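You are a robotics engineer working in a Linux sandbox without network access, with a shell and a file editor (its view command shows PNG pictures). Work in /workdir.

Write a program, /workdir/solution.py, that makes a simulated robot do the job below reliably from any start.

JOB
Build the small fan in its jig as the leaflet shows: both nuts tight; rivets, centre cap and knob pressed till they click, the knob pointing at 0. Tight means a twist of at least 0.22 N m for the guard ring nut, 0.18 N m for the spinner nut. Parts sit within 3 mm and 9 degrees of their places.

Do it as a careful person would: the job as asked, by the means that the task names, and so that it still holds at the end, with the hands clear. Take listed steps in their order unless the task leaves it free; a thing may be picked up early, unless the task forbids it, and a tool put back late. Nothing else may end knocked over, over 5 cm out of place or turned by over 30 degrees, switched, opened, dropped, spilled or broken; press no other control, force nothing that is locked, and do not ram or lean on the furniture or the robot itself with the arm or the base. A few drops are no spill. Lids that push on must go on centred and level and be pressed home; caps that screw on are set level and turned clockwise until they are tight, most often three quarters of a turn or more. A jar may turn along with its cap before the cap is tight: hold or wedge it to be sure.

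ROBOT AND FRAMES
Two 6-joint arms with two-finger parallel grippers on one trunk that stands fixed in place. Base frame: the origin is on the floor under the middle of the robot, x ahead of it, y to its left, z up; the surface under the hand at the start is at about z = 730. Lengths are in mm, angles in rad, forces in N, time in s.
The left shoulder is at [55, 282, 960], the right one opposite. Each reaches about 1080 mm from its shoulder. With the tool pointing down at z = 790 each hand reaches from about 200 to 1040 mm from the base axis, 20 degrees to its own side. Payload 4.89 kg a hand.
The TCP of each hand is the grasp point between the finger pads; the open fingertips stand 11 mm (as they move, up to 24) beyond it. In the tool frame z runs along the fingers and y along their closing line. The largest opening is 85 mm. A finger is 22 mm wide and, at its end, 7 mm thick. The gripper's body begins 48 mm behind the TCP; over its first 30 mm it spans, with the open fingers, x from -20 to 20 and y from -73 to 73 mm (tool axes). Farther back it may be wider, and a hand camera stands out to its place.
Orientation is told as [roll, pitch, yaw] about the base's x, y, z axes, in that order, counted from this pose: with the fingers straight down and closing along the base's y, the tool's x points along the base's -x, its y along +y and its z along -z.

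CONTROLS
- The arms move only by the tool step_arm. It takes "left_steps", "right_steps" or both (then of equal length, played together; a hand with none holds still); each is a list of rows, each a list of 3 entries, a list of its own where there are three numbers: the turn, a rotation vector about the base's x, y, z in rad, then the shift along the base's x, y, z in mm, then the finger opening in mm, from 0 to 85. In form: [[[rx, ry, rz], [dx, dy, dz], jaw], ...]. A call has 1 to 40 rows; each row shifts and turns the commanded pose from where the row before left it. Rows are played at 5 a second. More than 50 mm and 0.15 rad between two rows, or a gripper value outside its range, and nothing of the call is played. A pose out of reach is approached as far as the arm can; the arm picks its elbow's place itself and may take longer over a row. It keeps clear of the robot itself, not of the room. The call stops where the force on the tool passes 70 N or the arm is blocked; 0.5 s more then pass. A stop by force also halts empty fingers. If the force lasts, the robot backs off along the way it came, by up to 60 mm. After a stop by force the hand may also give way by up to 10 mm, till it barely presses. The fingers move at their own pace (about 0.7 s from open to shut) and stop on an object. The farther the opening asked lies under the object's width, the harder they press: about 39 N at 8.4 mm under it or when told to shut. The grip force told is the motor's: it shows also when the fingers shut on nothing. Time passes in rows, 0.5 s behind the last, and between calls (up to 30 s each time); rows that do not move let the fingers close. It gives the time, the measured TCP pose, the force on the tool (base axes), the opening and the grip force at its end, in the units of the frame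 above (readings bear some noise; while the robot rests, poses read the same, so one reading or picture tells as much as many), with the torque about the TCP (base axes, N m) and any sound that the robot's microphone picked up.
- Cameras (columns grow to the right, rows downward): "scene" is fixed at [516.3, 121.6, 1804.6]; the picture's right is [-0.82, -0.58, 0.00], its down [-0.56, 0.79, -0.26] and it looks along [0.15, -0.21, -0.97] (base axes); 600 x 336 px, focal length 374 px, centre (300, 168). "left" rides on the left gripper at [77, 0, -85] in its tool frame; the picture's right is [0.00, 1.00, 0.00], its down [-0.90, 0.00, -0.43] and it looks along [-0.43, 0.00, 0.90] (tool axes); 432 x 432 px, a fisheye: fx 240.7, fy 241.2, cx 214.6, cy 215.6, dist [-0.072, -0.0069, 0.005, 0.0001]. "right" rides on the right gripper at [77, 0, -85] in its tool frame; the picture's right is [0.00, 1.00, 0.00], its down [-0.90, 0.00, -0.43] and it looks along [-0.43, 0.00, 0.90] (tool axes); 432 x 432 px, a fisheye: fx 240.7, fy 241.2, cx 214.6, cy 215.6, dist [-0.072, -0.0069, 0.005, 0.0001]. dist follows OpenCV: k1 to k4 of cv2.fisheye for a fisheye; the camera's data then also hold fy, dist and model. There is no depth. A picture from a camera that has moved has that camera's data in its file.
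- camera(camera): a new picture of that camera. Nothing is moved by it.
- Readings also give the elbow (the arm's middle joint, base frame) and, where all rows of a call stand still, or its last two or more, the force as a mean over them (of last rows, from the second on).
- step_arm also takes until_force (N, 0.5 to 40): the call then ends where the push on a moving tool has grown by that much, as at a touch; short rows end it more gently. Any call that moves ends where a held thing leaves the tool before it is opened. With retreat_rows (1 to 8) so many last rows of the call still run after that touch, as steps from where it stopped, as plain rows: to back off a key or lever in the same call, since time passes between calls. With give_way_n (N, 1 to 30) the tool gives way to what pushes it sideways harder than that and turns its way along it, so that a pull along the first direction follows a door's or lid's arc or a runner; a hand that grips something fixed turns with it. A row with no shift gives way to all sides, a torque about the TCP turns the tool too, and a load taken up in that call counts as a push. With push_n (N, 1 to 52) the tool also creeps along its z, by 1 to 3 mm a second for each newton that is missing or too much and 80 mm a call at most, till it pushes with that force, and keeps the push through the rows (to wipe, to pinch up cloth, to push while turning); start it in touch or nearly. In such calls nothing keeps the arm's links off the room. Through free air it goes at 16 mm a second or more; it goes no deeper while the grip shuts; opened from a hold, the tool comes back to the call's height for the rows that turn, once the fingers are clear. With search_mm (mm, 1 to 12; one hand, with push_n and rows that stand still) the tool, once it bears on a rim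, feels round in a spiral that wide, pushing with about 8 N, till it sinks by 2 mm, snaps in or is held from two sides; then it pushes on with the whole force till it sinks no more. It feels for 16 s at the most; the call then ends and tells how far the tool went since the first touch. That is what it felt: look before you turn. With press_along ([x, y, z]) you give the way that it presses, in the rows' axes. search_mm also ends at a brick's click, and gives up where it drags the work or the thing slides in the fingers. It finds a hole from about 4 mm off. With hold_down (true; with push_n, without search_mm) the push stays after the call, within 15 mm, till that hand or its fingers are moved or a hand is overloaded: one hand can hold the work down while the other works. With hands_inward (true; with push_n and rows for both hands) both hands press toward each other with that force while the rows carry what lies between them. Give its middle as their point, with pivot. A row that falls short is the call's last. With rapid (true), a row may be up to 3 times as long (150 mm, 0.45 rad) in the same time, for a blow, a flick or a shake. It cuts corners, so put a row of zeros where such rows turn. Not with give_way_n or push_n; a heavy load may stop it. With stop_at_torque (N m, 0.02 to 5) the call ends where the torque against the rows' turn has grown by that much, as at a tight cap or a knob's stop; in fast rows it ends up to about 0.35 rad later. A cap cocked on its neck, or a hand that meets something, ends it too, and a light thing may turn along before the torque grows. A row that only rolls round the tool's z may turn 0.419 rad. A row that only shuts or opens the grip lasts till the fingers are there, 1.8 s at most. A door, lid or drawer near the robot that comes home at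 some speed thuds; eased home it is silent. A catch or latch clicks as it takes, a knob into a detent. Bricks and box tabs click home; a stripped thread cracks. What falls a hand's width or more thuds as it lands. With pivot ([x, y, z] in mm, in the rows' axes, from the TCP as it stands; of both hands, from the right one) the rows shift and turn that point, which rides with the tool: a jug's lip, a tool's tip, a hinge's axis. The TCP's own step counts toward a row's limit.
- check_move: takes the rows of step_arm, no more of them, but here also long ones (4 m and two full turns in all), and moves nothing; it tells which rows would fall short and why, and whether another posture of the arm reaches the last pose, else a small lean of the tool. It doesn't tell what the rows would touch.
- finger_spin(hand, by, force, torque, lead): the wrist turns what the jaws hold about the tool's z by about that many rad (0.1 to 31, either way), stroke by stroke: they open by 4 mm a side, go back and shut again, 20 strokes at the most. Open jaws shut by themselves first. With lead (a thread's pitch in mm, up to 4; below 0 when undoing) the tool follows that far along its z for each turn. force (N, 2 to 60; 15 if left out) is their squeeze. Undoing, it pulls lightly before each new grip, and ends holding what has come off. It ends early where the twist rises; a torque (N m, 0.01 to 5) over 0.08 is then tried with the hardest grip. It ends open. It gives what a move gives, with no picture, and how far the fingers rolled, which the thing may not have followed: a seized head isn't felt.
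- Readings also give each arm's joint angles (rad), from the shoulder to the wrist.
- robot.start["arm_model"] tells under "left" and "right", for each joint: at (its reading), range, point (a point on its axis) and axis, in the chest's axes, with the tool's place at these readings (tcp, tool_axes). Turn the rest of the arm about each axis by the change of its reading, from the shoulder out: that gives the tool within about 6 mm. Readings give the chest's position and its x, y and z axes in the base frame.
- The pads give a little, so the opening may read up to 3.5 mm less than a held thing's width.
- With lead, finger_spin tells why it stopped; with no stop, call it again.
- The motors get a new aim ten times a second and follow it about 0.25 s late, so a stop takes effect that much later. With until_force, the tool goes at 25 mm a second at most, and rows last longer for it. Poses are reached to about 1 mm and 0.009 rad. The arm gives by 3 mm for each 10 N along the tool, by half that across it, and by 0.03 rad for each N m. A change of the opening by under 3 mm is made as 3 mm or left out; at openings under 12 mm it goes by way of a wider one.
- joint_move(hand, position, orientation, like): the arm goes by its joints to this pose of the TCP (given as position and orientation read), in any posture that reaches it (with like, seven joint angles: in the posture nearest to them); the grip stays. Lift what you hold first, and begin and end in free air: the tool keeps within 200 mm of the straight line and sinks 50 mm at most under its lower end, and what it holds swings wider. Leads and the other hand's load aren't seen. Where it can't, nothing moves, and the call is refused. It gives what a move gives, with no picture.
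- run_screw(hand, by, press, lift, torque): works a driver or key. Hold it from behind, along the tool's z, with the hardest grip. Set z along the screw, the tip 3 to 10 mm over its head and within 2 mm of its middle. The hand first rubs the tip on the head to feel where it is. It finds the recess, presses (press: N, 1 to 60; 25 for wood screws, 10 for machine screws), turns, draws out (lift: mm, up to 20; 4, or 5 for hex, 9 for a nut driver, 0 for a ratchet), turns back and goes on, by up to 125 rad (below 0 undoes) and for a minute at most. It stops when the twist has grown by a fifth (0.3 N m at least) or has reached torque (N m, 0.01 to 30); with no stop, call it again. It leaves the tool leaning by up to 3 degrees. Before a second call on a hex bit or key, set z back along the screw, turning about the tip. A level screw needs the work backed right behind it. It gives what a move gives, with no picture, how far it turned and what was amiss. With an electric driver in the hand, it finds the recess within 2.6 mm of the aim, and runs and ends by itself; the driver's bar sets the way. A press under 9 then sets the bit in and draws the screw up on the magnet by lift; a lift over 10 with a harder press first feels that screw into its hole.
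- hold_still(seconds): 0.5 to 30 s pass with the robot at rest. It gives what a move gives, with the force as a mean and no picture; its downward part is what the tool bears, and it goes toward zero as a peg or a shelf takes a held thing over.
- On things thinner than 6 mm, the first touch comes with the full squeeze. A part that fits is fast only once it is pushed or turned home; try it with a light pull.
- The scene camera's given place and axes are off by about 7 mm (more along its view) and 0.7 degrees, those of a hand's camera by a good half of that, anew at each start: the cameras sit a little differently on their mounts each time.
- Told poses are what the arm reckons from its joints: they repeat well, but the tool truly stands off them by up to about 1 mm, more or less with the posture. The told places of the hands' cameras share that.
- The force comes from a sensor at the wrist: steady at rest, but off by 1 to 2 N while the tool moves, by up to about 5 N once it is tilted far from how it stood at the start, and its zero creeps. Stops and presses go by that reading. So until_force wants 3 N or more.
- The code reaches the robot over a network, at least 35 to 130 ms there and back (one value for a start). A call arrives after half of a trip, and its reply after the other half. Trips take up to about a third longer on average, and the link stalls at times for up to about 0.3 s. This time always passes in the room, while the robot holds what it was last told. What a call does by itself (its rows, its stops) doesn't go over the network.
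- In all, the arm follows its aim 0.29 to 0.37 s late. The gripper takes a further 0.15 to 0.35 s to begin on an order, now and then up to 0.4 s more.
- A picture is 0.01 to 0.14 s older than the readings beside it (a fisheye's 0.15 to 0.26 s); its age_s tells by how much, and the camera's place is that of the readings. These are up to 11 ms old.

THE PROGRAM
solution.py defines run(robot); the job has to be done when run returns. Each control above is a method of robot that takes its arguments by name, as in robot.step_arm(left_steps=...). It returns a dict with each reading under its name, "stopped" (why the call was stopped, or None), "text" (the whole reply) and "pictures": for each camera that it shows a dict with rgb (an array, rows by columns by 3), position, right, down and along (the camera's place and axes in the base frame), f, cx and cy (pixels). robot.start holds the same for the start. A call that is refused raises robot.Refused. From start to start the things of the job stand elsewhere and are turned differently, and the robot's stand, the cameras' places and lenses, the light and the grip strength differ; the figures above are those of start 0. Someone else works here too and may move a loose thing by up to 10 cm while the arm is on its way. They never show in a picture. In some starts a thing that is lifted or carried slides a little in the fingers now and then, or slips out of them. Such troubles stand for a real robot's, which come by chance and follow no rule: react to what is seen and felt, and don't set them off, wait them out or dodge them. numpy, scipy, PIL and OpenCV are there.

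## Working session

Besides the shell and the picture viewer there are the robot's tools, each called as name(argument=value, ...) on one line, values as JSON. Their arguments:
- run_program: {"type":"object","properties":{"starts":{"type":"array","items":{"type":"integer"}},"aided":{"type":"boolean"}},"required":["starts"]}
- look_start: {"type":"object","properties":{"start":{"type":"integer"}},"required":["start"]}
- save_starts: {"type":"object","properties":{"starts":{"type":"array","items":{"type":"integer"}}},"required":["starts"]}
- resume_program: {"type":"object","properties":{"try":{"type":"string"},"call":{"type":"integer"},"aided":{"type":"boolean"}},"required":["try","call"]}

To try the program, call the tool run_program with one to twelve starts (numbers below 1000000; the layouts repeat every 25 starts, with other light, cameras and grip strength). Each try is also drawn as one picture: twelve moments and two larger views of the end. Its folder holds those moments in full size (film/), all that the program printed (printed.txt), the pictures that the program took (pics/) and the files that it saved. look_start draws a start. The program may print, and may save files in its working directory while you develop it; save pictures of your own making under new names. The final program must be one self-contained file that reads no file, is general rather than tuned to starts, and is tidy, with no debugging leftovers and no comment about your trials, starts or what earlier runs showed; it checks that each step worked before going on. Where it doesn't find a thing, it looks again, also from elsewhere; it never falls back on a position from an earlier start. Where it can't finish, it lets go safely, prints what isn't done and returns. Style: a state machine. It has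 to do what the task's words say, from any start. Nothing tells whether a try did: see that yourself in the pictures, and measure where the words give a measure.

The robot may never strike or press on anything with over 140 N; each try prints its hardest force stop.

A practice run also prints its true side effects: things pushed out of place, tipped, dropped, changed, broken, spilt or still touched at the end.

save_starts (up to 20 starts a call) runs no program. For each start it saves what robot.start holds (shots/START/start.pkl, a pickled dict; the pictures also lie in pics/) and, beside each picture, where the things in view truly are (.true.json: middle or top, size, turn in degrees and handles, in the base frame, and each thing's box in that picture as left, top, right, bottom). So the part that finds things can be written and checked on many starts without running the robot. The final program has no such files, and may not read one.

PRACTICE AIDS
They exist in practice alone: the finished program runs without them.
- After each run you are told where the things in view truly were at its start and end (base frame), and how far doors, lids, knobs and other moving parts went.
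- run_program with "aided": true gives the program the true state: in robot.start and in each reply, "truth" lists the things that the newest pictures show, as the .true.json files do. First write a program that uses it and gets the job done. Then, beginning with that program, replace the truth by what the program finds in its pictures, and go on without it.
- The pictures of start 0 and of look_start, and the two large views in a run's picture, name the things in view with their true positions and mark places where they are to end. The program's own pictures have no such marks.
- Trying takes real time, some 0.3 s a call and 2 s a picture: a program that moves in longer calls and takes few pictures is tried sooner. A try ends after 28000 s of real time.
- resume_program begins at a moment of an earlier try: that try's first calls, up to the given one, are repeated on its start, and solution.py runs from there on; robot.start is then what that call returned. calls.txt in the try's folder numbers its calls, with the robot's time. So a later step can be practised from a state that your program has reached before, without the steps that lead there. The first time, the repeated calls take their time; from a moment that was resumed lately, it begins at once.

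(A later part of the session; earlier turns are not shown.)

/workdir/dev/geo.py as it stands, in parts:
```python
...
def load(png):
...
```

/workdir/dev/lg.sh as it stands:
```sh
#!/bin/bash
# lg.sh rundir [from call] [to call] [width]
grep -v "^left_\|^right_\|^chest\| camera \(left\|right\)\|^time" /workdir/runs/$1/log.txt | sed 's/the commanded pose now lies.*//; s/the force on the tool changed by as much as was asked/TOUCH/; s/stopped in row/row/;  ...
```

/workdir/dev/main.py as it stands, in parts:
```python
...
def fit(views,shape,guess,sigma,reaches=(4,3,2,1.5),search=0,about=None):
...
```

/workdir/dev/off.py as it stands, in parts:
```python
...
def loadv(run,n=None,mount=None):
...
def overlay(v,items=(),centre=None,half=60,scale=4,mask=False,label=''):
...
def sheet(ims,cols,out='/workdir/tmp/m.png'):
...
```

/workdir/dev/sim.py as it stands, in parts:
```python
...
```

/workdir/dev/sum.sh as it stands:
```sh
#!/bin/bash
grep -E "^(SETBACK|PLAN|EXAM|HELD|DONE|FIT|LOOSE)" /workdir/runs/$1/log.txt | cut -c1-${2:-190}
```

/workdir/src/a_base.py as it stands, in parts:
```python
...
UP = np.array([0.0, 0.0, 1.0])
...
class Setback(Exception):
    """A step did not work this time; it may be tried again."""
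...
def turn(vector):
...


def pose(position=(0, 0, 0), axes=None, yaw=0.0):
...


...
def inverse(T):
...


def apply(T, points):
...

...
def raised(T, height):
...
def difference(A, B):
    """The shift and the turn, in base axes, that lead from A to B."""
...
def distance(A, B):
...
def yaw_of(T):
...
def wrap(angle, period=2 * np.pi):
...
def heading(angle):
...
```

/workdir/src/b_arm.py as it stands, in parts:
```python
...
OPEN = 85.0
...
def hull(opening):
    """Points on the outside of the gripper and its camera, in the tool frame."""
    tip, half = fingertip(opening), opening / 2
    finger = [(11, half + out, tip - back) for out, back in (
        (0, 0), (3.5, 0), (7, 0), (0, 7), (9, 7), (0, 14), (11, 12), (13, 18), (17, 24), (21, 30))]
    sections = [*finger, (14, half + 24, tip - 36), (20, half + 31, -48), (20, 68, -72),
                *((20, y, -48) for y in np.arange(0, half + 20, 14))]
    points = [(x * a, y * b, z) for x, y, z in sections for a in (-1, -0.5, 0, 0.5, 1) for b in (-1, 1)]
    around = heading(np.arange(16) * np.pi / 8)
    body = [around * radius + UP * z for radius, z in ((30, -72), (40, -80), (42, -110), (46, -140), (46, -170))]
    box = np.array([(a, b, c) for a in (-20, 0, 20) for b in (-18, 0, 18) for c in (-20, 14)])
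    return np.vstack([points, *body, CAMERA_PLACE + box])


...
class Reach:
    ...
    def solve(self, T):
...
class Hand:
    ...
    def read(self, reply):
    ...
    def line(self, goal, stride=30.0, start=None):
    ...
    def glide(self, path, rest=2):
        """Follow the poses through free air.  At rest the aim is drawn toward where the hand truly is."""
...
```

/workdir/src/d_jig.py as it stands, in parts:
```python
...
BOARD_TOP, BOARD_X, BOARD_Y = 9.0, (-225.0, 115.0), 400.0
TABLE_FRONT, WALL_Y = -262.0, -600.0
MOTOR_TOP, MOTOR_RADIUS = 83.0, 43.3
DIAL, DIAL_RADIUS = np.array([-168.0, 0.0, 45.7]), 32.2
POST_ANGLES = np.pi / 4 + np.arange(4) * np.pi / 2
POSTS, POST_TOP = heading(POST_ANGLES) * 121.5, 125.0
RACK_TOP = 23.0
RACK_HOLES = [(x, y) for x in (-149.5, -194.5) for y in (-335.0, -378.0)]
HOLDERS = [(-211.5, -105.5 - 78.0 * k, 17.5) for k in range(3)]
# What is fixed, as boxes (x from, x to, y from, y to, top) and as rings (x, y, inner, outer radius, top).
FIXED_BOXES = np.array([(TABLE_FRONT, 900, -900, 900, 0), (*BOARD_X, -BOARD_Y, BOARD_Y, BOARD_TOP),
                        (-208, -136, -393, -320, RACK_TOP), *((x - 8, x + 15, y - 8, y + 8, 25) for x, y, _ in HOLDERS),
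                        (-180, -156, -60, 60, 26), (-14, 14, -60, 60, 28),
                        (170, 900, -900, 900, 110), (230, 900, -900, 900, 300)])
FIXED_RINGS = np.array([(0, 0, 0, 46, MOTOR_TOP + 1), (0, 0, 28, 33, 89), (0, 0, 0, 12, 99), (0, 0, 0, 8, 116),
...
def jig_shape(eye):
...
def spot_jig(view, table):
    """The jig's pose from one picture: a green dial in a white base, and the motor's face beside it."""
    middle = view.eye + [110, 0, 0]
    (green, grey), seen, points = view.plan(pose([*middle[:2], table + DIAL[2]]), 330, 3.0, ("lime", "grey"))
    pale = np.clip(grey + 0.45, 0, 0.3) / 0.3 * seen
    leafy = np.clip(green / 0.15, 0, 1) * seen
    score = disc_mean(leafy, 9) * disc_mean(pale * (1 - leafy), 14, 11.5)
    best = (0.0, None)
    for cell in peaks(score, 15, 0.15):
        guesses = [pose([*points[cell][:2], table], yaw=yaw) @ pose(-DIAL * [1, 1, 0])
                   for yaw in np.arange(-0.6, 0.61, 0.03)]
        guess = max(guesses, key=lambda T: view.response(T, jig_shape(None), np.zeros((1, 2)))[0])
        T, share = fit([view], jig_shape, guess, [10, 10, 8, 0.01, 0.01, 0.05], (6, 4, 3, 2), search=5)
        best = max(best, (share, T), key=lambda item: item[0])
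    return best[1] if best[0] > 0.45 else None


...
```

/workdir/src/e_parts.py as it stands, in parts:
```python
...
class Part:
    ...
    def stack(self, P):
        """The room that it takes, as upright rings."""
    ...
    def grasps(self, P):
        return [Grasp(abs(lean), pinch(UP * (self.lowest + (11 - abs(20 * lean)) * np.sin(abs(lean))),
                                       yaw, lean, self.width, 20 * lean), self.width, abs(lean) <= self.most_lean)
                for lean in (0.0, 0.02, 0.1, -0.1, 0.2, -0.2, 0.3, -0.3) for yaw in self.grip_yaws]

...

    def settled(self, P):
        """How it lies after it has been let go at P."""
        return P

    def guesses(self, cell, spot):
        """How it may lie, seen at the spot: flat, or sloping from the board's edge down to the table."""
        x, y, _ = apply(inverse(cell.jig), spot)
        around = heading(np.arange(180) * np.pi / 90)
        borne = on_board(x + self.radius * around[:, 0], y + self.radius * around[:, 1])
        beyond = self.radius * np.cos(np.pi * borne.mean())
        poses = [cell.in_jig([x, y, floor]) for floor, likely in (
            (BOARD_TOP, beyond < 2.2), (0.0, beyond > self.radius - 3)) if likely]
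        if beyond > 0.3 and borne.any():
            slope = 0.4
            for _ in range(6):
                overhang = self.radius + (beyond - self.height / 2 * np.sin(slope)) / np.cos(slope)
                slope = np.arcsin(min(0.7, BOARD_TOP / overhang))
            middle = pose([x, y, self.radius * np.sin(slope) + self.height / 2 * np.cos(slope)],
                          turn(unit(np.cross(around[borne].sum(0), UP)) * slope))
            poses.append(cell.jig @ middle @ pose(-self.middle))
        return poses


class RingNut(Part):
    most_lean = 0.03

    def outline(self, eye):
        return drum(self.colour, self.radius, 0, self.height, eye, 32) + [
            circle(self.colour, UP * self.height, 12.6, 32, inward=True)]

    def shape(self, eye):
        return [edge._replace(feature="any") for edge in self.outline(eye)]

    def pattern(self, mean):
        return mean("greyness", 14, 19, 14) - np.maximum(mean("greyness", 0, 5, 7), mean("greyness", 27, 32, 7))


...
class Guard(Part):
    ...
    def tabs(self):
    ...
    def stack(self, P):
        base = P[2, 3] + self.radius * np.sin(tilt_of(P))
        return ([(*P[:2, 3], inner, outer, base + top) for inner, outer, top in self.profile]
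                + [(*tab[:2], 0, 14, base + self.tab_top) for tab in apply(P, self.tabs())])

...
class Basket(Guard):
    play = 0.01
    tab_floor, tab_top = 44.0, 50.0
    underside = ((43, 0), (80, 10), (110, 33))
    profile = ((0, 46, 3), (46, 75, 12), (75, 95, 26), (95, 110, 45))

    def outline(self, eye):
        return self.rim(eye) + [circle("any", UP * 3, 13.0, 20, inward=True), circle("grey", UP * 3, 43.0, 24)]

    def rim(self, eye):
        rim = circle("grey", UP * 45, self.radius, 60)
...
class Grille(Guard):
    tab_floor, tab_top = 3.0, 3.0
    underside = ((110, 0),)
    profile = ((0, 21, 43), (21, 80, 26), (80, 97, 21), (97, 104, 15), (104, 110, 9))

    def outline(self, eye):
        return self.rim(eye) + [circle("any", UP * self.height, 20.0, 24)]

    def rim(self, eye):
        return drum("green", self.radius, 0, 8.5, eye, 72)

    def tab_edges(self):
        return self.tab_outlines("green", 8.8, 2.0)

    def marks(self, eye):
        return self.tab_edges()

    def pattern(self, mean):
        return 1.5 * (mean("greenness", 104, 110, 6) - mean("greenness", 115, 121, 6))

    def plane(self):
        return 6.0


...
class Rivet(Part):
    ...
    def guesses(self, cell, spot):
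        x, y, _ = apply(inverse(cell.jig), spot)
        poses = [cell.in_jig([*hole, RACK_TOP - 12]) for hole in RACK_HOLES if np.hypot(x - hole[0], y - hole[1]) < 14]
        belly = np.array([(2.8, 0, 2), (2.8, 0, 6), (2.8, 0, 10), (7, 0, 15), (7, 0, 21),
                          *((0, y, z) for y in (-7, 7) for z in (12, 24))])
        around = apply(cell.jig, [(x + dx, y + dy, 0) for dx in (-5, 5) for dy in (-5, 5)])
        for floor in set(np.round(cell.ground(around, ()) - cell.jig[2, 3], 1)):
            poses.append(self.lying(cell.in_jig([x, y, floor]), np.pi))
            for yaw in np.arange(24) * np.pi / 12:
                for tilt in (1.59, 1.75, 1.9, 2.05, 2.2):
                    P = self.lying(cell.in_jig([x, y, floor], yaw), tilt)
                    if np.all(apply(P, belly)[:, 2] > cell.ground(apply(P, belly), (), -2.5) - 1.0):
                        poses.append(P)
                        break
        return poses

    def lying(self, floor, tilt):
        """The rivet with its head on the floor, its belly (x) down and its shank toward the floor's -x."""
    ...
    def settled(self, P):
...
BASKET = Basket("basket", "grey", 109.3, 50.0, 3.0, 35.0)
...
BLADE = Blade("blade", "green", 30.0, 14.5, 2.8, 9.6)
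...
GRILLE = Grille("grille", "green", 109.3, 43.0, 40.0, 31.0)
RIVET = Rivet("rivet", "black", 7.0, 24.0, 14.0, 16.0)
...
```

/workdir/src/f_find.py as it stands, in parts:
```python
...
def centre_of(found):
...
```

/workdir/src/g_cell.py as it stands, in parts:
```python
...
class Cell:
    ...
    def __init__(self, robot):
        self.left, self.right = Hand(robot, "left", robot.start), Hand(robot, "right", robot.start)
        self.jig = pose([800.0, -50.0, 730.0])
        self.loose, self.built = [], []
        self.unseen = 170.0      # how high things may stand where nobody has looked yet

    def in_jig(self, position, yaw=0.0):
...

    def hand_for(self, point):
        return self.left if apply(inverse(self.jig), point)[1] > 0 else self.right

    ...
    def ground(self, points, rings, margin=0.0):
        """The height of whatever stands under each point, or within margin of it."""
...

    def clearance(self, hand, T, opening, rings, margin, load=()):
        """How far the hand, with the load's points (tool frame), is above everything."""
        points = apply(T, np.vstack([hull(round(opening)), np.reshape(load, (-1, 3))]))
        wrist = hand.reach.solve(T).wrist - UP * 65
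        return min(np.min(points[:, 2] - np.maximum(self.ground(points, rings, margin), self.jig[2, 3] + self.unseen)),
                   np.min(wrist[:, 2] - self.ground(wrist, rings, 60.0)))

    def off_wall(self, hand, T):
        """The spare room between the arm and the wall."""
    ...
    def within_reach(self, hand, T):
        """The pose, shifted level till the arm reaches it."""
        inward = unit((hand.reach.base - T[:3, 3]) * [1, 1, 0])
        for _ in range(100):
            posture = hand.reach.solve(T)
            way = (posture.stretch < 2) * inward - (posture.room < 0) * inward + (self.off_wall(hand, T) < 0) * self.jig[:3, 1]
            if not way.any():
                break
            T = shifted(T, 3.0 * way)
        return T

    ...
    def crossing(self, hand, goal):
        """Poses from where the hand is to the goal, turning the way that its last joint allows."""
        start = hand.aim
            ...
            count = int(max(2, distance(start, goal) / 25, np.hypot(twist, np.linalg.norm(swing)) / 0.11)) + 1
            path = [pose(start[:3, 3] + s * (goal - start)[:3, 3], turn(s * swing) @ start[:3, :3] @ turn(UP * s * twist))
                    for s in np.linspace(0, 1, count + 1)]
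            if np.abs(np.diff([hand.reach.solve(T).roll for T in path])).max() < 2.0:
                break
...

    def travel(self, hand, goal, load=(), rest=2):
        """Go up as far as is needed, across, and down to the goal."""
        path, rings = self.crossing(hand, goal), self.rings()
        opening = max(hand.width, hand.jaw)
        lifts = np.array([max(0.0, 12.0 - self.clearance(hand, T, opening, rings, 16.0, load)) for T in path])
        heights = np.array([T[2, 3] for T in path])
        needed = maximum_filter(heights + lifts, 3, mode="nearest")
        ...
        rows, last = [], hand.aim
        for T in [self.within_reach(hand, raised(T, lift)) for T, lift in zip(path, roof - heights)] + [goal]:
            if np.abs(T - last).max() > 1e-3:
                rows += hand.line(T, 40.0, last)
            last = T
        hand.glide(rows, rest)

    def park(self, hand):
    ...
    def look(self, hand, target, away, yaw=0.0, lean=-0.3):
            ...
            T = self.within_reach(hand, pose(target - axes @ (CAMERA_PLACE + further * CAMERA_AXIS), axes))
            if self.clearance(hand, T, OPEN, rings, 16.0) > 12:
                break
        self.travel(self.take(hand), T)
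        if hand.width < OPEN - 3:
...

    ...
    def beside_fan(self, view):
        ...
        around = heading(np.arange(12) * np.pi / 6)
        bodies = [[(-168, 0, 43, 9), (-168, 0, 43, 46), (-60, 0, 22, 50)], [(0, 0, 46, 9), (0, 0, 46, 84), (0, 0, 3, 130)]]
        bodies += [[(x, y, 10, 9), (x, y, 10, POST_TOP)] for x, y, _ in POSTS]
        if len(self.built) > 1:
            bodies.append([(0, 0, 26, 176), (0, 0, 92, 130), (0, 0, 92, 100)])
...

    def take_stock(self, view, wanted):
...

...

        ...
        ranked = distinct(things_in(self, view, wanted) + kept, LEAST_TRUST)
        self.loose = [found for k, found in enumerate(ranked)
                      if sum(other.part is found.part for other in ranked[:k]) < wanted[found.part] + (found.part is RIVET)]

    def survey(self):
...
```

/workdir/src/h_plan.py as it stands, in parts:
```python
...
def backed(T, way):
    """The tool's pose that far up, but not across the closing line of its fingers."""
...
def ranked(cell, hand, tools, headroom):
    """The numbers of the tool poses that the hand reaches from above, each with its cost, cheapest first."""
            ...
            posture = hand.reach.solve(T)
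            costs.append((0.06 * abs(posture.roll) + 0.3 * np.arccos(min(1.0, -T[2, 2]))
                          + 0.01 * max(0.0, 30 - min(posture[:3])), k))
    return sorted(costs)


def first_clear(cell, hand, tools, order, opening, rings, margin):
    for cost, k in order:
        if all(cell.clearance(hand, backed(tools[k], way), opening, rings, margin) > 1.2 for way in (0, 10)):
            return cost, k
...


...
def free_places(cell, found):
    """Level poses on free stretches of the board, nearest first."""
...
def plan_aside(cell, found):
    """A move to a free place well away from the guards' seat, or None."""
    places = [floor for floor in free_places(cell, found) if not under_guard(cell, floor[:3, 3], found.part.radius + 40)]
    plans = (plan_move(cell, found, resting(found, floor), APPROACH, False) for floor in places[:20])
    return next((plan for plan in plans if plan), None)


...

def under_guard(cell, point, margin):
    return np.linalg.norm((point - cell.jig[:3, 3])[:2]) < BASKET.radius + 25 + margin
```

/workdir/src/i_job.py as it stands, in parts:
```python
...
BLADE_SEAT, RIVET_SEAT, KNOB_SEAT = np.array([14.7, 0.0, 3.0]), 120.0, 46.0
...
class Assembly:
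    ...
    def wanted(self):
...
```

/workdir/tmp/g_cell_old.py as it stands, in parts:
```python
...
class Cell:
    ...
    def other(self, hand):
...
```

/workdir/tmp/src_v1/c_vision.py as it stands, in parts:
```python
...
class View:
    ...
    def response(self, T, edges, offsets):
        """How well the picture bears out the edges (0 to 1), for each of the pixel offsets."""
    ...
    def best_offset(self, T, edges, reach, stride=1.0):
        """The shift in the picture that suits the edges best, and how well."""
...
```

```bash
cd /workdir && dev/sum.sh 022_start107 170 | grep -v "^FIT\|LOOSE" | sed -n '/DONE 7/,$p'; grep -n "STATE press_home" runs/022_start107/log.txt; dev/lg.sh 022_start103 0 330 250 | sed -n '/DONE 7/,$p' | grep -v "off aim" | head -0;  dev/lg.sh 022_start103 305 326 250 | grep -v "off aim"; tail -5 runs/022_start114/printed.txt
```

```text
DONE 7 t678 grille@[0.8, 1.6, 149.0] t0 err[-0.3, 0.3, 0.7] truetilt 0 dyaw -0 fan [1.6 0.6] -0.4 [([684.0, -57.0, 800.0], -90.0)]
EXAM choose_grasp 0.74 rivet@[-219.3, -353.5, 16.1] t93 err[0.2, -0.3, 0.8] truetilt 92 dyaw 0
PLAN right cost 0.81 w 14 open 22 pick 0/-18 put 2/2 board
EXAM choose_grasp 0.72 rivet@[-111.5, -246.0, 15.4] t91 err[0.8, 0.4, 0.1] truetilt 91 dyaw 0
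PLAN right cost 0.32 w 6 open 20 pick 0/2 put 46/-71 left hand
HELD rivet@[-82.2, 87.8, 152.8] t0 err[0.4, 0.3, -1.5] truetilt 1 dyaw 0 vs plan [-0.95, 0.2, -0.05, -0.0, -0.0, -0.0]
EXAM choose_grasp 0.69 rivet@[-82.2, 88.9, 132.4] t9 err[1.4, 1.4, -0.9] truetilt 0 dyaw 0
PLAN left cost 1.88 w 14 open 18 pick 23/-64 put 29/-3 seat
HELD rivet@[85.9, -86.6, 153.6] t0 err[-0.1, 0.2, 0.3] truetilt 10 dyaw 0 vs plan [-1.38, -0.11, -0.1, 0.0, 0.0, -0.0]
DONE 8 t815 rivet@[86.1, -83.8, 132.0] t0 err[-0.9, -0.0, 0.7] truetilt 0 dyaw 0 fan [1.1 1.5] -0.1 [([684.0, -56.0, 800.0], -90.0)]
EXAM choose_grasp 0.75 rivet@[-128.1, -335.7, 15.4] t94 err[-0.6, -0.3, 0.1] truetilt 91 dyaw 0
PLAN right cost 0.94 w 14 open 22 pick 0/43 put 3/-35 board
EXAM choose_grasp 0.79 rivet@[-74.8, -331.7, 16.0] t92 err[-0.3, 0.8, 0.7] truetilt 91 dyaw 0
PLAN right cost 0.47 w 6 open 20 pick 0/145 put 47/-70 left hand
HELD rivet@[86.1, 87.3, 153.4] t0 err[-0.3, -0.8, 1.0] truetilt 1 dyaw 0 vs plan [0.0, 0.0, 0.0, 0.0, 0.0, 0.0]
DONE 9 t930 rivet@[86.6, 86.6, 132.0] t0 err[-0.8, -0.6, 0.7] truetilt 0 dyaw 0 fan [2.3 0.3] 0.2 [([684.0, -56.0, 800.0], -90.0)]
EXAM choose_grasp 0.69 rivet@[-124.2, -370.7, 15.6] t90 err[0.3, 0.7, 0.3] truetilt 91 dyaw 0
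PLAN right cost 1.56 w 6 open 10 pick 0/64 put 45/-71 left hand
HELD rivet@[-82.3, -83.0, 153.0] t0 err[-0.3, -0.5, -1.3] truetilt 1 dyaw 0 vs plan [-1.9, 0.12, -0.16, 0.0, -0.0, -0.0]
DONE 10 t1007 rivet@[-84.3, -82.8, 132.0] t0 err[0.7, 0.7, 0.7] truetilt 0 dyaw 0 fan [2.1 1.8] -0.1 [([684.0, -57.0, 800.0], -90.0)]
EXAM choose_grasp 0.65 rivet@[-208.2, -308.9, 15.8] t93 err[-0.7, 0.4, 0.5] truetilt 91 dyaw 0
PLAN right cost 0.47 w 6 open 20 pick 0/140 put 48/-70 left hand
HELD rivet@[-82.9, 88.2, 152.9] t0 err[0.8, -0.3, -1.5] truetilt 1 dyaw 0 vs plan [-0.75, 0.04, -0.0, 0.0, -0.0, 0.0]
DONE 11 t1089 rivet@[-83.1, 86.8, 132.0] t0 err[0.5, -0.7, 0.7] truetilt 0 dyaw 0 fan [ 2.5 -0.7] -0.5 [([684.0, -57.0, 800.0], -90.0)]
EXAM choose_grasp 0.72 centre cap@[-230.3, 356.6, 13.9] t18 err[0.9, 0.8, -0.4] truetilt 18 dyaw 0
PLAN left cost 0.11 w 49 open 63 pick 18/7 put 0/-6 seat
HELD centre cap@[2.3, -0.3, 185.9] t1 err[-0.9, -0.7, -0.4] truetilt 2 dyaw 0 vs plan [-0.06, -0.17, 0.05, -0.0, 0.01, 0.09]
DONE 12 t1159 centre cap@[1.7, -0.4, 168.0] t0 err[0.6, 0.3, 0.7] truetilt 0 dyaw 0 fan [ 1.9 -1.9] -0.7 [([685.0, -58.0, 800.0], -90.0)]
EXAM choose_grasp 0.61 knob@[-168.6, 305.5, 15.9] t0 err[0.6, 0.8, -0.4] truetilt 0 dyaw -1
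PLAN left cost 0.02 w 30 open 44 pick 0/6 put 0/8 seat
HELD knob@[-167.3, 0.8, 73.3] t0 err[0.6, 0.2, -0.1] truetilt 0 dyaw 0 vs plan [1.19, 0.53, -0.15, 0.0, 0.0, -0.02]
DONE 13 t1208 knob@[-168.1, 0.5, 54.0] t0 err[-1.3, 0.8, 0.7] truetilt 0 dyaw 2 fan [ 3.1 -0.3] -1.1 [([685.0, -58.0, 800.0], -90.0)]
563:STATE press_home n 374 t796
649:STATE press_home n 429 t918
703:STATE press_home n 463 t996
759:STATE press_home n 497 t1078
812:STATE press_home n 527 t1148
862:STATE press_home n 555 t1197
#306 t698 R  4r d[-0.6, -0.3, -10.3] j28 -> 667.8,-341.7,795.7 o -0.016,-0.14,0.014 F 1.3,0.6,0.4 T -0.06,0.21,0.02 w 28.4/0 
#307 t701 R  7r d[0.2, -0.2, -13.9] j28 {'until_force': 5.0}-> 668,-341.6,781.5 o -0.016,-0.14,0.014 F 0.9,0.3,0.5 T -0.01,0.16,0.03 w 28.4/0 
#308 t702 R  1r d[0.0, 0.0, 0.0] j0 -> 668.1,-341.9,781.7 o -0.017,-0.14,0.022 F 1.3,-0.9,1 T -0.06,0.19,0.01 w 13.5/43 
#309 t704 R  8r d[0.0, 0.0, 32.0] j0 -> 668.4,-341.5,813.8 o -0.016,-0.138,0.022 F 1.3,0.2,-0.4 T 0.01,0.18,-0.01 w 13.5/43 
STATE carry n 309 t704
#310 t709 R  19r d[238.9, 253.4, 98.4] j0 -> 907.2,-88.1,912.4 o 0.005,-0.153,-0.256 F 1,0.4,-0.1 T -0.01,0.15,0.02 w 13.5/43 
FIT in_hand [311] share 0.40 [0.3, 0.17, -0.03, 0.0, -0.0, -0.0]
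FIT follow_fan [311] share 0.48 [-0.76, 0.66, -0.13, 0.0, 0.0, -0.0]
HELD rivet@[89.1, -80.9, 153.0] t1 err[-0.4, 0.2, -0.7] truetilt 1 dyaw 0 vs plan [-0.68, 0.24, -0.24, -0.0, -0.0, 0.0]
STATE insert n 311 t709
#312 t710 R  3r d[-1.0, 0.4, -5.0] j0 -> 906.1,-88.2,907.2 o -0.004,-0.148,-0.256 F 1.3,0.6,0.5 T -0.05,0.22,0 w 13.5/43 
#313 t713 R  13r d[0.0, 0.0, -18.5] j0 {'until_force': 4.0}-> 906.5,-88.8,895.3 o -0.004,-0.148,-0.256 F 1.7,0.2,0.7 T -0.07,0.22,0.01 w 13.5/43 row 12: TOUCH; 
#314 t715 R  1r d[0.0, 0.0, 0.0] j22 -> 906.8,-87.4,895 o -0.004,-0.148,-0.265 F 1.5,0.3,0 T 0,0.23,0.02 w 22.1/0 
#315 t717 R  7r d[0.0, 0.0, 26.0] j22 -> 906.1,-87.6,920.9 o -0.004,-0.148,-0.265 F 1.3,0.1,-0.4 T 0.01,0.21,-0.01 w 22.1/0 
STATE press_home n 315 t717
#316 t720 R  11r d[3.5, -0.1, -11.1] j0 -> 910.2,-87.8,909.4 o 0,-0.237,0.263 F 1,0.4,-0.3 T 0,0.15,0.02 w 0/34 
#317 t722 R  9r d[0.0, 0.0, -13.0] j0 {'until_force': 4.0}-> 910,-87.5,904.6 o 0,-0.235,0.263 F 0.9,0.6,1.1 T -0.01,0.15,0.02 w 0/34 row 8: TOUCH; 
#318 t724 R  7r d[0.0, 0.0, 0.0] j0 {'push_n': 30.0, 'press_along': [0, 0, -1]}-> 910.5,-86.4,904.1 o 0.002,-0.25,0.264 F -2.2,2.2,30.4 T 0.06,0.35,0 w 0/33 
#319 t726 R  5r d[0.0, 0.0, 0.0] j0 {'push_n': 2.0, 'press_along': [0, 0, -1]}-> 909.8,-87.6,904.4 o 0,-0.238,0.263 F 1.1,0.5,3 T 0.04,0.18,0.02 w 0/34 
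#320 t728 R  7r d[0.0, 0.0, 0.0] j0 {'push_n': 51.0, 'press_along': [0, 0, -1]}-> 910.4,-85.8,904 o 0.002,-0.258,0.264 F -1.5,4.2,49.2 T -0.05,0.44,-0.03 w 0/33 
#321 t730 R  5r d[0.0, 0.0, 0.0] j0 {'push_n': 2.0, 'press_along': [0, 0, -1]}-> 910,-87.7,904.6 o 0,-0.237,0.263 F 1,0.8,3.4 T -0.02,0.25,0.01 w 0/33 
#322 t732 R  7r d[0.0, 0.0, 0.0] j0 {'push_n': 52.0, 'press_along': [0, 0, -1]}-> 910.5,-85.2,903.7 o 0.002,-0.26,0.264 F -1.1,3.7,50.9 T 0.01,0.52,-0.01 w 0/33 
#323 t734 R  5r d[0.0, 0.0, 0.0] j0 {'push_n': 2.0, 'press_along': [0, 0, -1]}-> 909.9,-87.3,904.5 o 0,-0.237,0.264 F 0.8,0.8,3.5 T -0.03,0.2,-0.01 w 0/33 
#324 t735 R  5r d[0.0, 0.0, 22.0] j0 -> 910.4,-88,924 o 0,-0.237,0.264 F 1.4,0.7,-0.4 T -0.05,0.2,-0.01 w 0/34 
SETBACK press_home 324 it did not click
STATE recover n 324 t735
#325 t737 R  4r d[0.0, 0.0, 0.0] j0 -> 910.4,-88,924 o 0,-0.237,0.264 F 1.3,0.4,-0.3 T -0.02,0.19,-0.01 w 0/34 
#326 t738 R  1r d[0.0, 0.0, 0.0] j0 -> 910.4,-88,924 o 0,-0.237,0.264 F 1.1,1,-0.2 T -0.1,0.16,-0.02 w 0/34 
rivet: the right hand was held up: stopped in row 26 (right hand): the force on the tool passed its limit at 154 N (the readings are from after the stop); the commanded pose is now the measured one
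rivet: the right hand was held up: stopped in row 26 (right hand): the force on the tool passed its limit at 161 N (the readings are from after the stop); the commanded pose is now the measured one
rivet: the right hand was held up: stopped in row 26 (right hand): the force on the tool passed its limit at 188 N (the readings are from after the stop); the commanded pose is now the measured one
rivet: the right hand was held up: stopped in row 26 (right hand): the force on the tool passed its limit at 199 N (the readings are from after the stop); the commanded pose is now the measured one
Not done: rivet, centre cap, knob
```

```bash
cd /workdir && cat > tmp/t.py <<'E'
exec(open('/workdir/dev/sim.py').read())
ims=[]
for f in sorted(glob.glob('/workdir/runs/022_start114/fit*_inspect_bla.pkl'))[:4]:
    name,guess,P,ns=pickle.load(open(f,'rb')); print(ns,np.r_[difference(guess,P)].round(2), (inverse(guess)@P)[:3,3])
    for n in ns:
        v=loadv('/workdir/runs/022_start114',n); ims.append(overlay(v,[(BLADE.shape,P)],apply(guess,[35,0,5]),70,3))
sheet(ims,4)
E
python3 tmp/t.py
```

```text
[156, 158] [-6.64 -0.06  0.88  0.01  0.04 -0.01] [-6.63  0.02  0.97]
[182, 184] [-6.57 -0.37  0.42 -0.01  0.01 -0.01] [-6.57 -0.27  0.48]
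[211, 213] [-1.68  0.73  0.16 -0.01  0.08 -0.02] [-1.67  0.75  0.17]
[235, 237] [ 0.38 -1.21 -0.37 -0.09  0.01 -0.02] [-1.24  0.3  -0.36]
```

View /workdir/tmp/m.png

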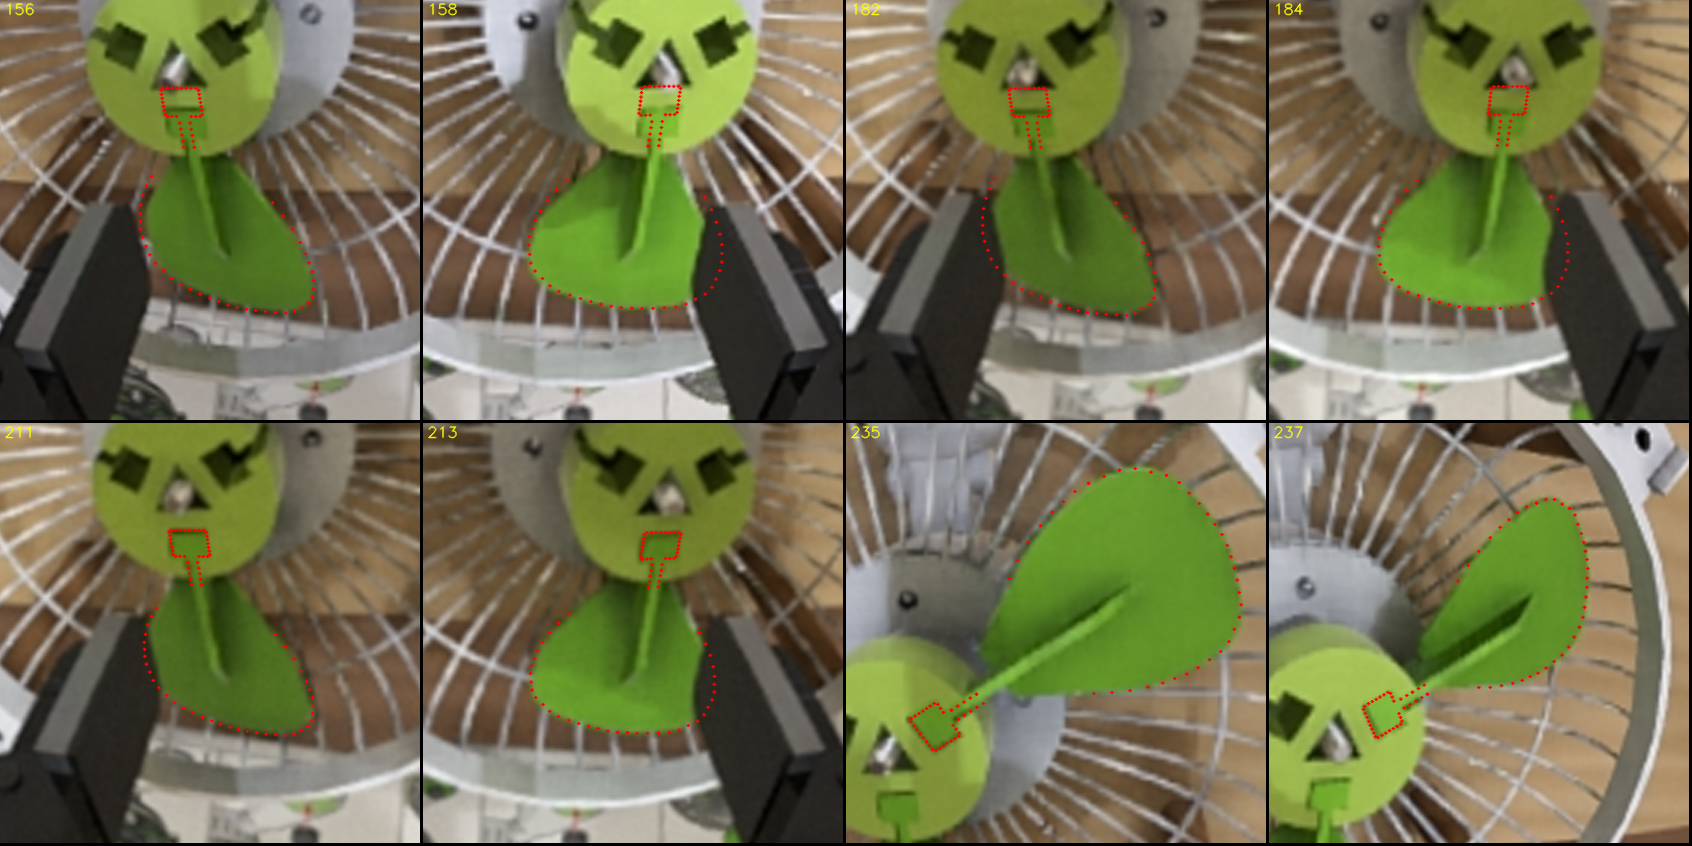

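```bash
cd /workdir && cp -r src tmp/src_v2 && python3 - <<'E'
import re
def sub(f,a,b,n=1):
    p='src/'+f; s=open(p).read(); assert s.count(a)>=1,(f,a); assert n!=1 or s.count(a)==1,(f,a,s.count(a)); open(p,'w').write(s.replace(a,b))
# hull
sub('b_arm.py','''    around = heading(np.arange(16) * np.pi / 8)
    body = [around * radius + UP * z for radius, z in ((30, -72), (40, -80), (42, -110), (46, -140), (46, -170))]
''','''    around = heading(np.arange(24) * np.pi / 12)
    body = [around * radius + UP * z for radius, z in ((34, -72), (52, -79), (52, -110), (52, -140), (52, -170))]
''')
# jig
sub('d_jig.py','''FIXED_BOXES = np.array([(TABLE_FRONT, 900, -900, 900, 0), (*BOARD_X, -BOARD_Y, BOARD_Y, BOARD_TOP),
                        (-208, -136, -393, -320, RACK_TOP), *((x - 8, x + 15, y - 8, y + 8, 25) for x, y, _ in HOLDERS),
''','''FIXED_BOXES = np.array([(TABLE_FRONT, 900, -900, 900, 0), (*BOARD_X, -BOARD_Y, BOARD_Y, BOARD_TOP),
                        (-208, -136, -393, -320, RACK_TOP),
                        *((x - 8, x + 15, y - 8, y + 8, 23) for x, y, _ in HOLDERS),
''')
sub('d_jig.py','''        guesses = [pose([*points[cell][:2], table], yaw=yaw) @ pose(-DIAL * [1, 1, 0])
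                   for yaw in np.arange(-0.6, 0.61, 0.03)]
        guess = max(guesses, key=lambda T: view.response(T, jig_shape(None), np.zeros((1, 2)))[0])
        T, share = fit([view], jig_shape, guess, [10, 10, 8, 0.01, 0.01, 0.05], (6, 4, 3, 2), search=5)
        best = max(best, (share, T), key=lambda item: item[0])
''','''        dial, _ = fit([view], dial_shape, pose(points[cell]), [10, 10, 1, 0.01, 0.01, 0.01], (6, 4, 3, 2), search=5)
        guesses = [pose(dial[:3, 3], yaw=yaw) @ pose(-DIAL) for yaw in np.arange(-0.6, 0.61, 0.02)]
        for guess in sorted(guesses, key=lambda T: -view.best_offset(T, jig_shape(None), 2)[1])[:5]:
            T, share = fit([view], jig_shape, guess, [10, 10, 8, 0.01, 0.01, 0.05], (5, 4, 3, 2), search=3)
            best = max(best, (share, T), key=lambda item: item[0])
''')
sub('d_jig.py','''RACK_TOP = 23.0
''','''RIVET_SEAT, RACK_TOP = 120.0, 23.0
''')
# parts
sub('e_parts.py','''                for lean in (0.0, 0.02, 0.1, -0.1, 0.2, -0.2, 0.3, -0.3) for yaw in self.grip_yaws]''',
'''                for lean in (0.0, 0.02, 0.045, 0.1, -0.1, 0.2, -0.2, 0.3, -0.3) for yaw in self.grip_yaws]''')
sub('e_parts.py','most_lean = 0.03','most_lean = 0.05',2)
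sub('e_parts.py','''+ [(*tab[:2], 0, 14, base + self.tab_top)''','''+ [(*tab[:2], 0, self.tab_radius, base + self.tab_top)''')
sub('e_parts.py','''    tab_floor, tab_top = 44.0, 50.0''','''    tab_floor, tab_top, tab_radius = 44.0, 50.0, 18.0''')
sub('e_parts.py','''    tab_floor, tab_top = 3.0, 3.0''','''    tab_floor, tab_top, tab_radius = 3.0, 3.0, 14.0''')
sub('e_parts.py','''    def guesses(self, cell, spot):
        held = [cell.in_jig(place) for place in HOLDERS]''','''    def settled(self, P):
        return P @ pose(axes=turn([0, 0.08, 0]))

    def guesses(self, cell, spot):
        held = [cell.in_jig(place) for place in HOLDERS]''')
sub('e_parts.py','''        x, y, _ = apply(inverse(cell.jig), spot)
        poses = [cell.in_jig([*hole, RACK_TOP - 12]) for hole in RACK_HOLES if np.hypot(x - hole[0], y - hole[1]) < 14]
        belly''','''        x, y, z = apply(inverse(cell.jig), spot)
        poses = [P for P in cell.sockets() if np.linalg.norm(apply(P, self.middle) - spot) < 17]
        if z > RAISED:
            return poses
        belly''')
sub('e_parts.py','''        for floor in set(np.round(cell.ground(around, ()) - cell.jig[2, 3], 1)):
            poses.append(self.lying(cell.in_jig([x, y, floor]), np.pi))
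''','''        for floor in set(np.round(np.clip(cell.ground(around, ()) - cell.jig[2, 3], 0, RACK_TOP), 1)):
            if floor < RACK_TOP:
                poses.append(self.lying(cell.in_jig([x, y, floor]), np.pi))
''')
sub('d_jig.py','''TABLE_FRONT, WALL_Y = -262.0, -600.0
''','''TABLE_FRONT, WALL_Y = -262.0, -600.0
RAISED = 45.0        # a part whose middle is higher than this is on the fan
''')
# cell
sub('g_cell.py','''        self.unseen = 170.0      # how high things may stand where nobody has looked yet
''','''        self.unseen = 170.0      # how high things may stand that are not known
        self.blocked = []        # tool poses on the way to which the fingers met something
        self.daring = 0.0        # how much less room than usual will do for a grasp
''')
sub('g_cell.py','''    def hand_for(self, point):''','''    def is_raised(self, found):
        return centre_of(found)[2] - self.jig[2, 3] > RAISED

    def holes(self):
        """The rivets' seats, once the grille is on."""
        return [pose([*tab[:2], self.jig[2, 3] + RIVET_SEAT]) for found in self.built if found.part is GRILLE
                for tab in apply(found.pose, GRILLE.tabs())]

    def sockets(self):
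        """The poses in which a rivet may stand loose."""
        return [self.in_jig([*hole, RACK_TOP - 12]) for hole in RACK_HOLES] + [raised(P, 2.5) for P in self.holes()]

    def hand_for(self, point):''')
sub('g_cell.py','''    def clearance(self, hand, T, opening, rings, margin, load=()):
        """How far the hand, with the load's points (tool frame), is above everything."""
        points = apply(T, np.vstack([hull(round(opening)), np.reshape(load, (-1, 3))]))
        wrist = hand.reach.solve(T).wrist - UP * 65
        return min(np.min(points[:, 2] - np.maximum(self.ground(points, rings, margin), self.jig[2, 3] + self.unseen)),
''','''    def clearance(self, hand, T, opening, rings, margin, load=(), floor=0.0):
        """How far the hand, with the load's points (tool frame), is above everything and above the floor."""
        points = apply(T, np.vstack([hull(round(opening)), np.reshape(load, (-1, 3))]))
        wrist = hand.reach.solve(T).wrist - UP * 65
        return min(np.min(points[:, 2] - np.maximum(self.ground(points, rings, margin), self.jig[2, 3] + floor)),
''')
sub('g_cell.py','''            way = (posture.stretch < 2) * inward - (posture.room < 0) * inward + (self.off_wall(hand, T) < 0) * self.jig[:3, 1]
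''','''            way = ((posture.stretch < 2) * inward - (posture.room < 0) * inward
                   + (self.off_wall(hand, T) < 0) * self.jig[:3, 1])
''')
sub('g_cell.py','''            path = [pose(start[:3, 3] + s * (goal - start)[:3, 3], turn(s * swing) @ start[:3, :3] @ turn(UP * s * twist))
                    for s in np.linspace(0, 1, count + 1)]''','''            path = [pose(start[:3, 3] + s * (goal - start)[:3, 3], turn(s * swing) @ start[:3, :3]) @ pose(yaw=s * twist)
                    for s in np.linspace(0, 1, count + 1)]''')
sub('g_cell.py','''        """Go up as far as is needed, across, and down to the goal."""
        path, rings = self.crossing(hand, goal), self.rings()
        opening = max(hand.width, hand.jaw)
        lifts = np.array([max(0.0, 12.0 - self.clearance(hand, T, opening, rings, 16.0, load)) for T in path])
''','''        """Go up as far as is needed, across, and slowly down to the goal."""
        rings, opening = self.rings(), max(hand.width, hand.jaw)
        room = self.clearance(hand, goal, opening, rings, 0.0, load)
        if room < -8.0:
            raise Setback(f"there is no room for the {hand.name} hand")
        path = self.crossing(hand, raised(goal, np.clip(50.0 - room, 0.0, 22.0)))
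        lifts = np.array([max(0.0, 12.0 - self.clearance(hand, T, opening, rings, 16.0, load, self.unseen))
                          for T in path])
''')
sub('g_cell.py','''        for T in [self.within_reach(hand, raised(T, lift)) for T, lift in zip(path, roof - heights)] + [goal]:
            if np.abs(T - last).max() > 1e-3:
                rows += hand.line(T, 40.0, last)
            last = T
        hand.glide(rows, rest)
''','''        for T in [self.within_reach(hand, raised(T, lift)) for T, lift in zip(path, roof - heights)]:
            if np.abs(T - last).max() > 1e-3:
                rows += hand.line(T, 40.0, last)
            last = T
        hand.glide(rows + hand.line(goal, 11.0, last), rest)
''')
sub('g_cell.py','''            if self.clearance(hand, T, OPEN, rings, 16.0) > 12:
                break
        self.travel''','''            if self.clearance(hand, T, OPEN, rings, 16.0, floor=self.unseen) > 16:
                break
        else:
            raise Setback("there is no room to look from")
        self.travel''')
sub('g_cell.py','''        bodies = [[(-168, 0, 43, 9), (-168, 0, 43, 46), (-60, 0, 22, 50)], [(0, 0, 46, 9), (0, 0, 46, 84), (0, 0, 3, 130)]]
''','''        bodies = [[(-168, 0, 43, 9), (-168, 0, 43, 46), (-60, 0, 22, 50)],
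                  [(0, 0, 46, 9), (0, 0, 46, 84), (0, 0, 3, 130)]]
''')
sub('g_cell.py','''        self.loose = [found for k, found in enumerate(ranked)
                      if sum(other.part is found.part for other in ranked[:k]) < wanted[found.part] + (found.part is RIVET)]
''','''        self.loose = [found for k, found in enumerate(ranked) if wanted[found.part] + (found.part is RIVET)
                      > sum(other.part is found.part for other in ranked[:k])]
''')
# plan
sub('h_plan.py','''            costs.append((0.06 * abs(posture.roll) + 0.3 * np.arccos(min(1.0, -T[2, 2]))
                          + 0.01 * max(0.0, 30 - min(posture[:3])), k))''','''            tried = sum(distance(T, B) < 12 and np.linalg.norm(difference(T, B)[1]) < 0.4 for B in cell.blocked)
            costs.append((0.06 * abs(posture.roll) + 0.3 * np.arccos(min(1.0, -T[2, 2]))
                          + 0.01 * max(0.0, 30 - min(posture[:3])) + 0.6 * tried, k))''')
sub('h_plan.py','''        if all(cell.clearance(hand, backed(tools[k], way), opening, rings, margin) > 1.2 for way in (0, 10)):''',
'''        if all(cell.clearance(hand, backed(tools[k], way), opening, rings, margin) > 1.2 - cell.daring
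               for way in (0, 10)):''')
sub('h_plan.py','''    places = [floor for floor in free_places(cell, found) if not under_guard(cell, floor[:3, 3], found.part.radius + 40)]
''','''    places = [floor for floor in free_places(cell, found) if not by_guard(cell, floor[:3, 3], 75.0)]
''')
sub('h_plan.py','''def under_guard(cell, point, margin):
    return np.linalg.norm((point - cell.jig[:3, 3])[:2]) < BASKET.radius + 25 + margin
''','''def by_guard(cell, point, margin):
    """Whether the point is under the guards' seat, or within margin of it."""
    return any(np.hypot(point[0] - x, point[1] - y) < outer + margin for x, y, _, outer, _ in BASKET.stack(cell.jig))
''')
E
cat > tmp/t.py <<'E'
exec(open('/workdir/dev/sim.py').read())
for r in sorted(glob.glob('/workdir/runs/0[12]*')):
    fs=sorted(glob.glob(r+'/v000[0-4].pkl'))
    if not fs: continue
    v=loadv(fs[0]); t0=time.time(); T=spot_jig(v,730.0)
    b=[t['centre'] for t in (v.truth or []) if t['name']=='small fan body']
    print(r[14:],None if T is None else (T[:3,3].round(1),round(yaw_of(T),3)),b,'%.1fs'%(time.time()-t0))
E
python3 tmp/t.py
```

```text
011_start10 (array([ 718.7, -110.9,  732.6]), -0.003) [[634.0, -108.0, 800.0]] 0.5s
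012_start10 (array([ 718.7, -110.9,  732.6]), -0.002) [[634.0, -108.0, 800.0]] 0.5s
018_start28 (array([815.1, -12.2, 733.2]), 0.004) [[734.0, -8.0, 800.0]] 0.3s
018_start34 (array([811.4,  -8.3, 731. ]), 0.001) [[734.0, -8.0, 800.0]] 0.5s
018_start36 (array([813.2,  -9.6, 740.5]), 0.0) [[734.0, -8.0, 800.0]] 0.1s
018_start39 (array([769.7,  -3.6, 729.5]), 0.004) [[684.0, -8.0, 800.0]] 0.1s
018_start44 (array([812. , -15. , 732.6]), -0.006) [[734.0, -8.0, 800.0]] 0.5s
018_start48 (array([ 774.6, -114.7,  737. ]), -0.01) [[684.0, -108.0, 800.0]] 0.5s
019_start10 (array([ 718.8, -110.9,  732.7]), -0.003) [[634.0, -108.0, 800.0]] 0.5s
019_start2 (array([868.8,  -9.6, 737.1]), -0.007) [[784.0, -8.0, 800.0]] 0.4s
019_start9 (array([817.8, -13.1, 728.8]), 0.0) [[734.0, -8.0, 800.0]] 0.1s
022_start100 (array([820.3, -60.8, 726.9]), -0.005) [[734.0, -58.0, 800.0]] 0.1s
022_start101 (array([760.5,  -8.6, 739.8]), -0.006) [[684.0, -8.0, 800.0]] 0.4s
022_start102 (array([874.6, -10.2, 725.3]), -0.004) [[784.0, -8.0, 800.0]] 0.1s
022_start103 (array([815.4,  -9.4, 726.8]), 0.003) [[734.0, -8.0, 800.0]] 0.5s
022_start107 (array([769.6, -50.4, 721.9]), 0.007) [[684.0, -58.0, 800.0]] 0.3s
022_start114 (array([768.2, -10.5, 732.9]), 0.008) [[684.0, -8.0, 800.0]] 0.1s
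```

```bash
cd /workdir && cat > tmp/t.py <<'E'
exec(open('/workdir/dev/sim.py').read())
ims=[]
for r in ('022_start103','022_start107','022_start114','019_start10','019_start9'):
  for f in sorted(glob.glob(f'/workdir/runs/{r}/fit*_follow_fan_gri.pkl')):
    name,guess,P,ns=pickle.load(open(f,'rb')); vs=[loadv('/workdir/runs/'+r,n) for n in ns]
    t=[t for t in vs[0].truth if t['name']==TN[GRILLE]][0]
    e=lambda P:'%s %.1f'%((P[:2,3]-t['centre'][:2]).round(1),np.degrees(wrap(yaw_of(P)-np.radians(t['yaw']),np.pi/2)))
    Q,s=fit(vs,GRILLE.border,guess,(1.5,1.5,0.3,0.002,0.002,0.008),(3,2,1.5))
    print(r,ns,'guess',e(guess),'was',e(P),'nosearch %.2f'%s,e(Q),t['centre'],t['yaw'])
    if ns==[404] and '103' in r: ims+=[overlay(vs[0],[(GRILLE.border,T)],scale=2) for T in (guess,P)]
sheet(ims,2)
E
python3 tmp/t.py
```

```text
022_start103 [311] guess [0.1 1. ] 0.3 was [-0.6  1.7] 0.2 nosearch 0.50 [-0.6  1.7] 0.2 [820.0, -6.0, 879.0] 1.0
022_start103 [341] guess [0.4 1.7] 0.2 was [-0.2  2.4] 0.4 nosearch 0.51 [0.1 2.4] 0.2 [819.0, -6.0, 879.0] 1.0
022_start103 [404] guess [-1.2  2.4] 0.4 was [ 0.9 -1. ] 0.2 nosearch 0.71 [-0.  -0.5] 0.1 [820.0, -6.0, 879.0] 1.0
022_start103 [491] guess [ 0.9 -2. ] 0.2 was [ 2.  -1.8] -0.5 nosearch 0.60 [ 1.4 -1.2] 0.0 [820.0, -5.0, 879.0] 1.0
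022_start103 [502] guess [ 2.  -1.8] -0.5 was [ 1.5 -1.2] -0.6 nosearch 0.59 [ 1.6 -1.5] -0.6 [820.0, -5.0, 879.0] 1.0
022_start107 [352] guess [-0.3  0.3] -0.4 was [ 0.2 -0.8] -0.7 nosearch 0.66 [ 0.1 -0.6] -0.7 [769.0, -56.0, 879.0] 90.0
022_start107 [370] guess [-0.8 -0.8] -0.7 was [-1.9  1.2] -0.2 nosearch 0.44 [-1.5  1. ] -0.2 [770.0, -56.0, 879.0] 90.0
022_start107 [425] guess [-0.9  1.2] -0.2 was [ 0.3 -0. ] 0.1 nosearch 0.56 [0.3 0. ] 0.1 [769.0, -56.0, 879.0] 90.0
022_start107 [459] guess [ 0.3 -0. ] 0.1 was [0.1 1.5] -0.1 nosearch 0.53 [0.3 1.4] -0.1 [769.0, -56.0, 879.0] 90.0
022_start107 [493] guess [0.1 1.5] -0.1 was [ 0.6 -1. ] -0.6 nosearch 0.38 [0.2 0.1] -0.4 [769.0, -56.0, 880.0] 90.0
022_start107 [516] guess [ 0.6 -1. ] -0.6 was [0.6 0.3] -0.1 nosearch 0.40 [0.6 0.3] -0.1 [769.0, -56.0, 879.0] 90.0
022_start107 [525, 527] guess [0.6 2.3] 0.9 was [-0.  -0.1] 0.3 nosearch 0.48 [-0.1  0.1] 0.5 [769.0, -58.0, 879.0] 89.0
022_start107 [546] guess [-0.  -0.1] 0.3 was [1.2 1.5] -0.1 nosearch 0.30 [0.5 0.5] 0.1 [769.0, -58.0, 879.0] 89.0
022_start107 [553, 555] guess [1.2 1.5] -0.1 was [1.2 1.5] -0.1 nosearch 0.00 [1.2 1.5] -0.1 [769.0, -58.0, 879.0] 89.0
022_start114 [356] guess [-0.4  0.2] -0.4 was [-0.7  1.2] -0.4 nosearch 0.65 [-0.7  1.2] -0.4 [769.0, -8.0, 879.0] -88.0
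022_start114 [381] guess [0.3 3.2] 1.6 was [-0.7  0. ] 2.5 nosearch 0.31 [-1.6  3.1] 1.6 [768.0, -10.0, 879.0] -90.0
022_start114 [408] guess [-0.7 -1. ] 2.5 was [-0.1  1.7] 2.5 nosearch 0.37 [ 0.8 -0.5] 2.5 [768.0, -9.0, 879.0] -90.0
```

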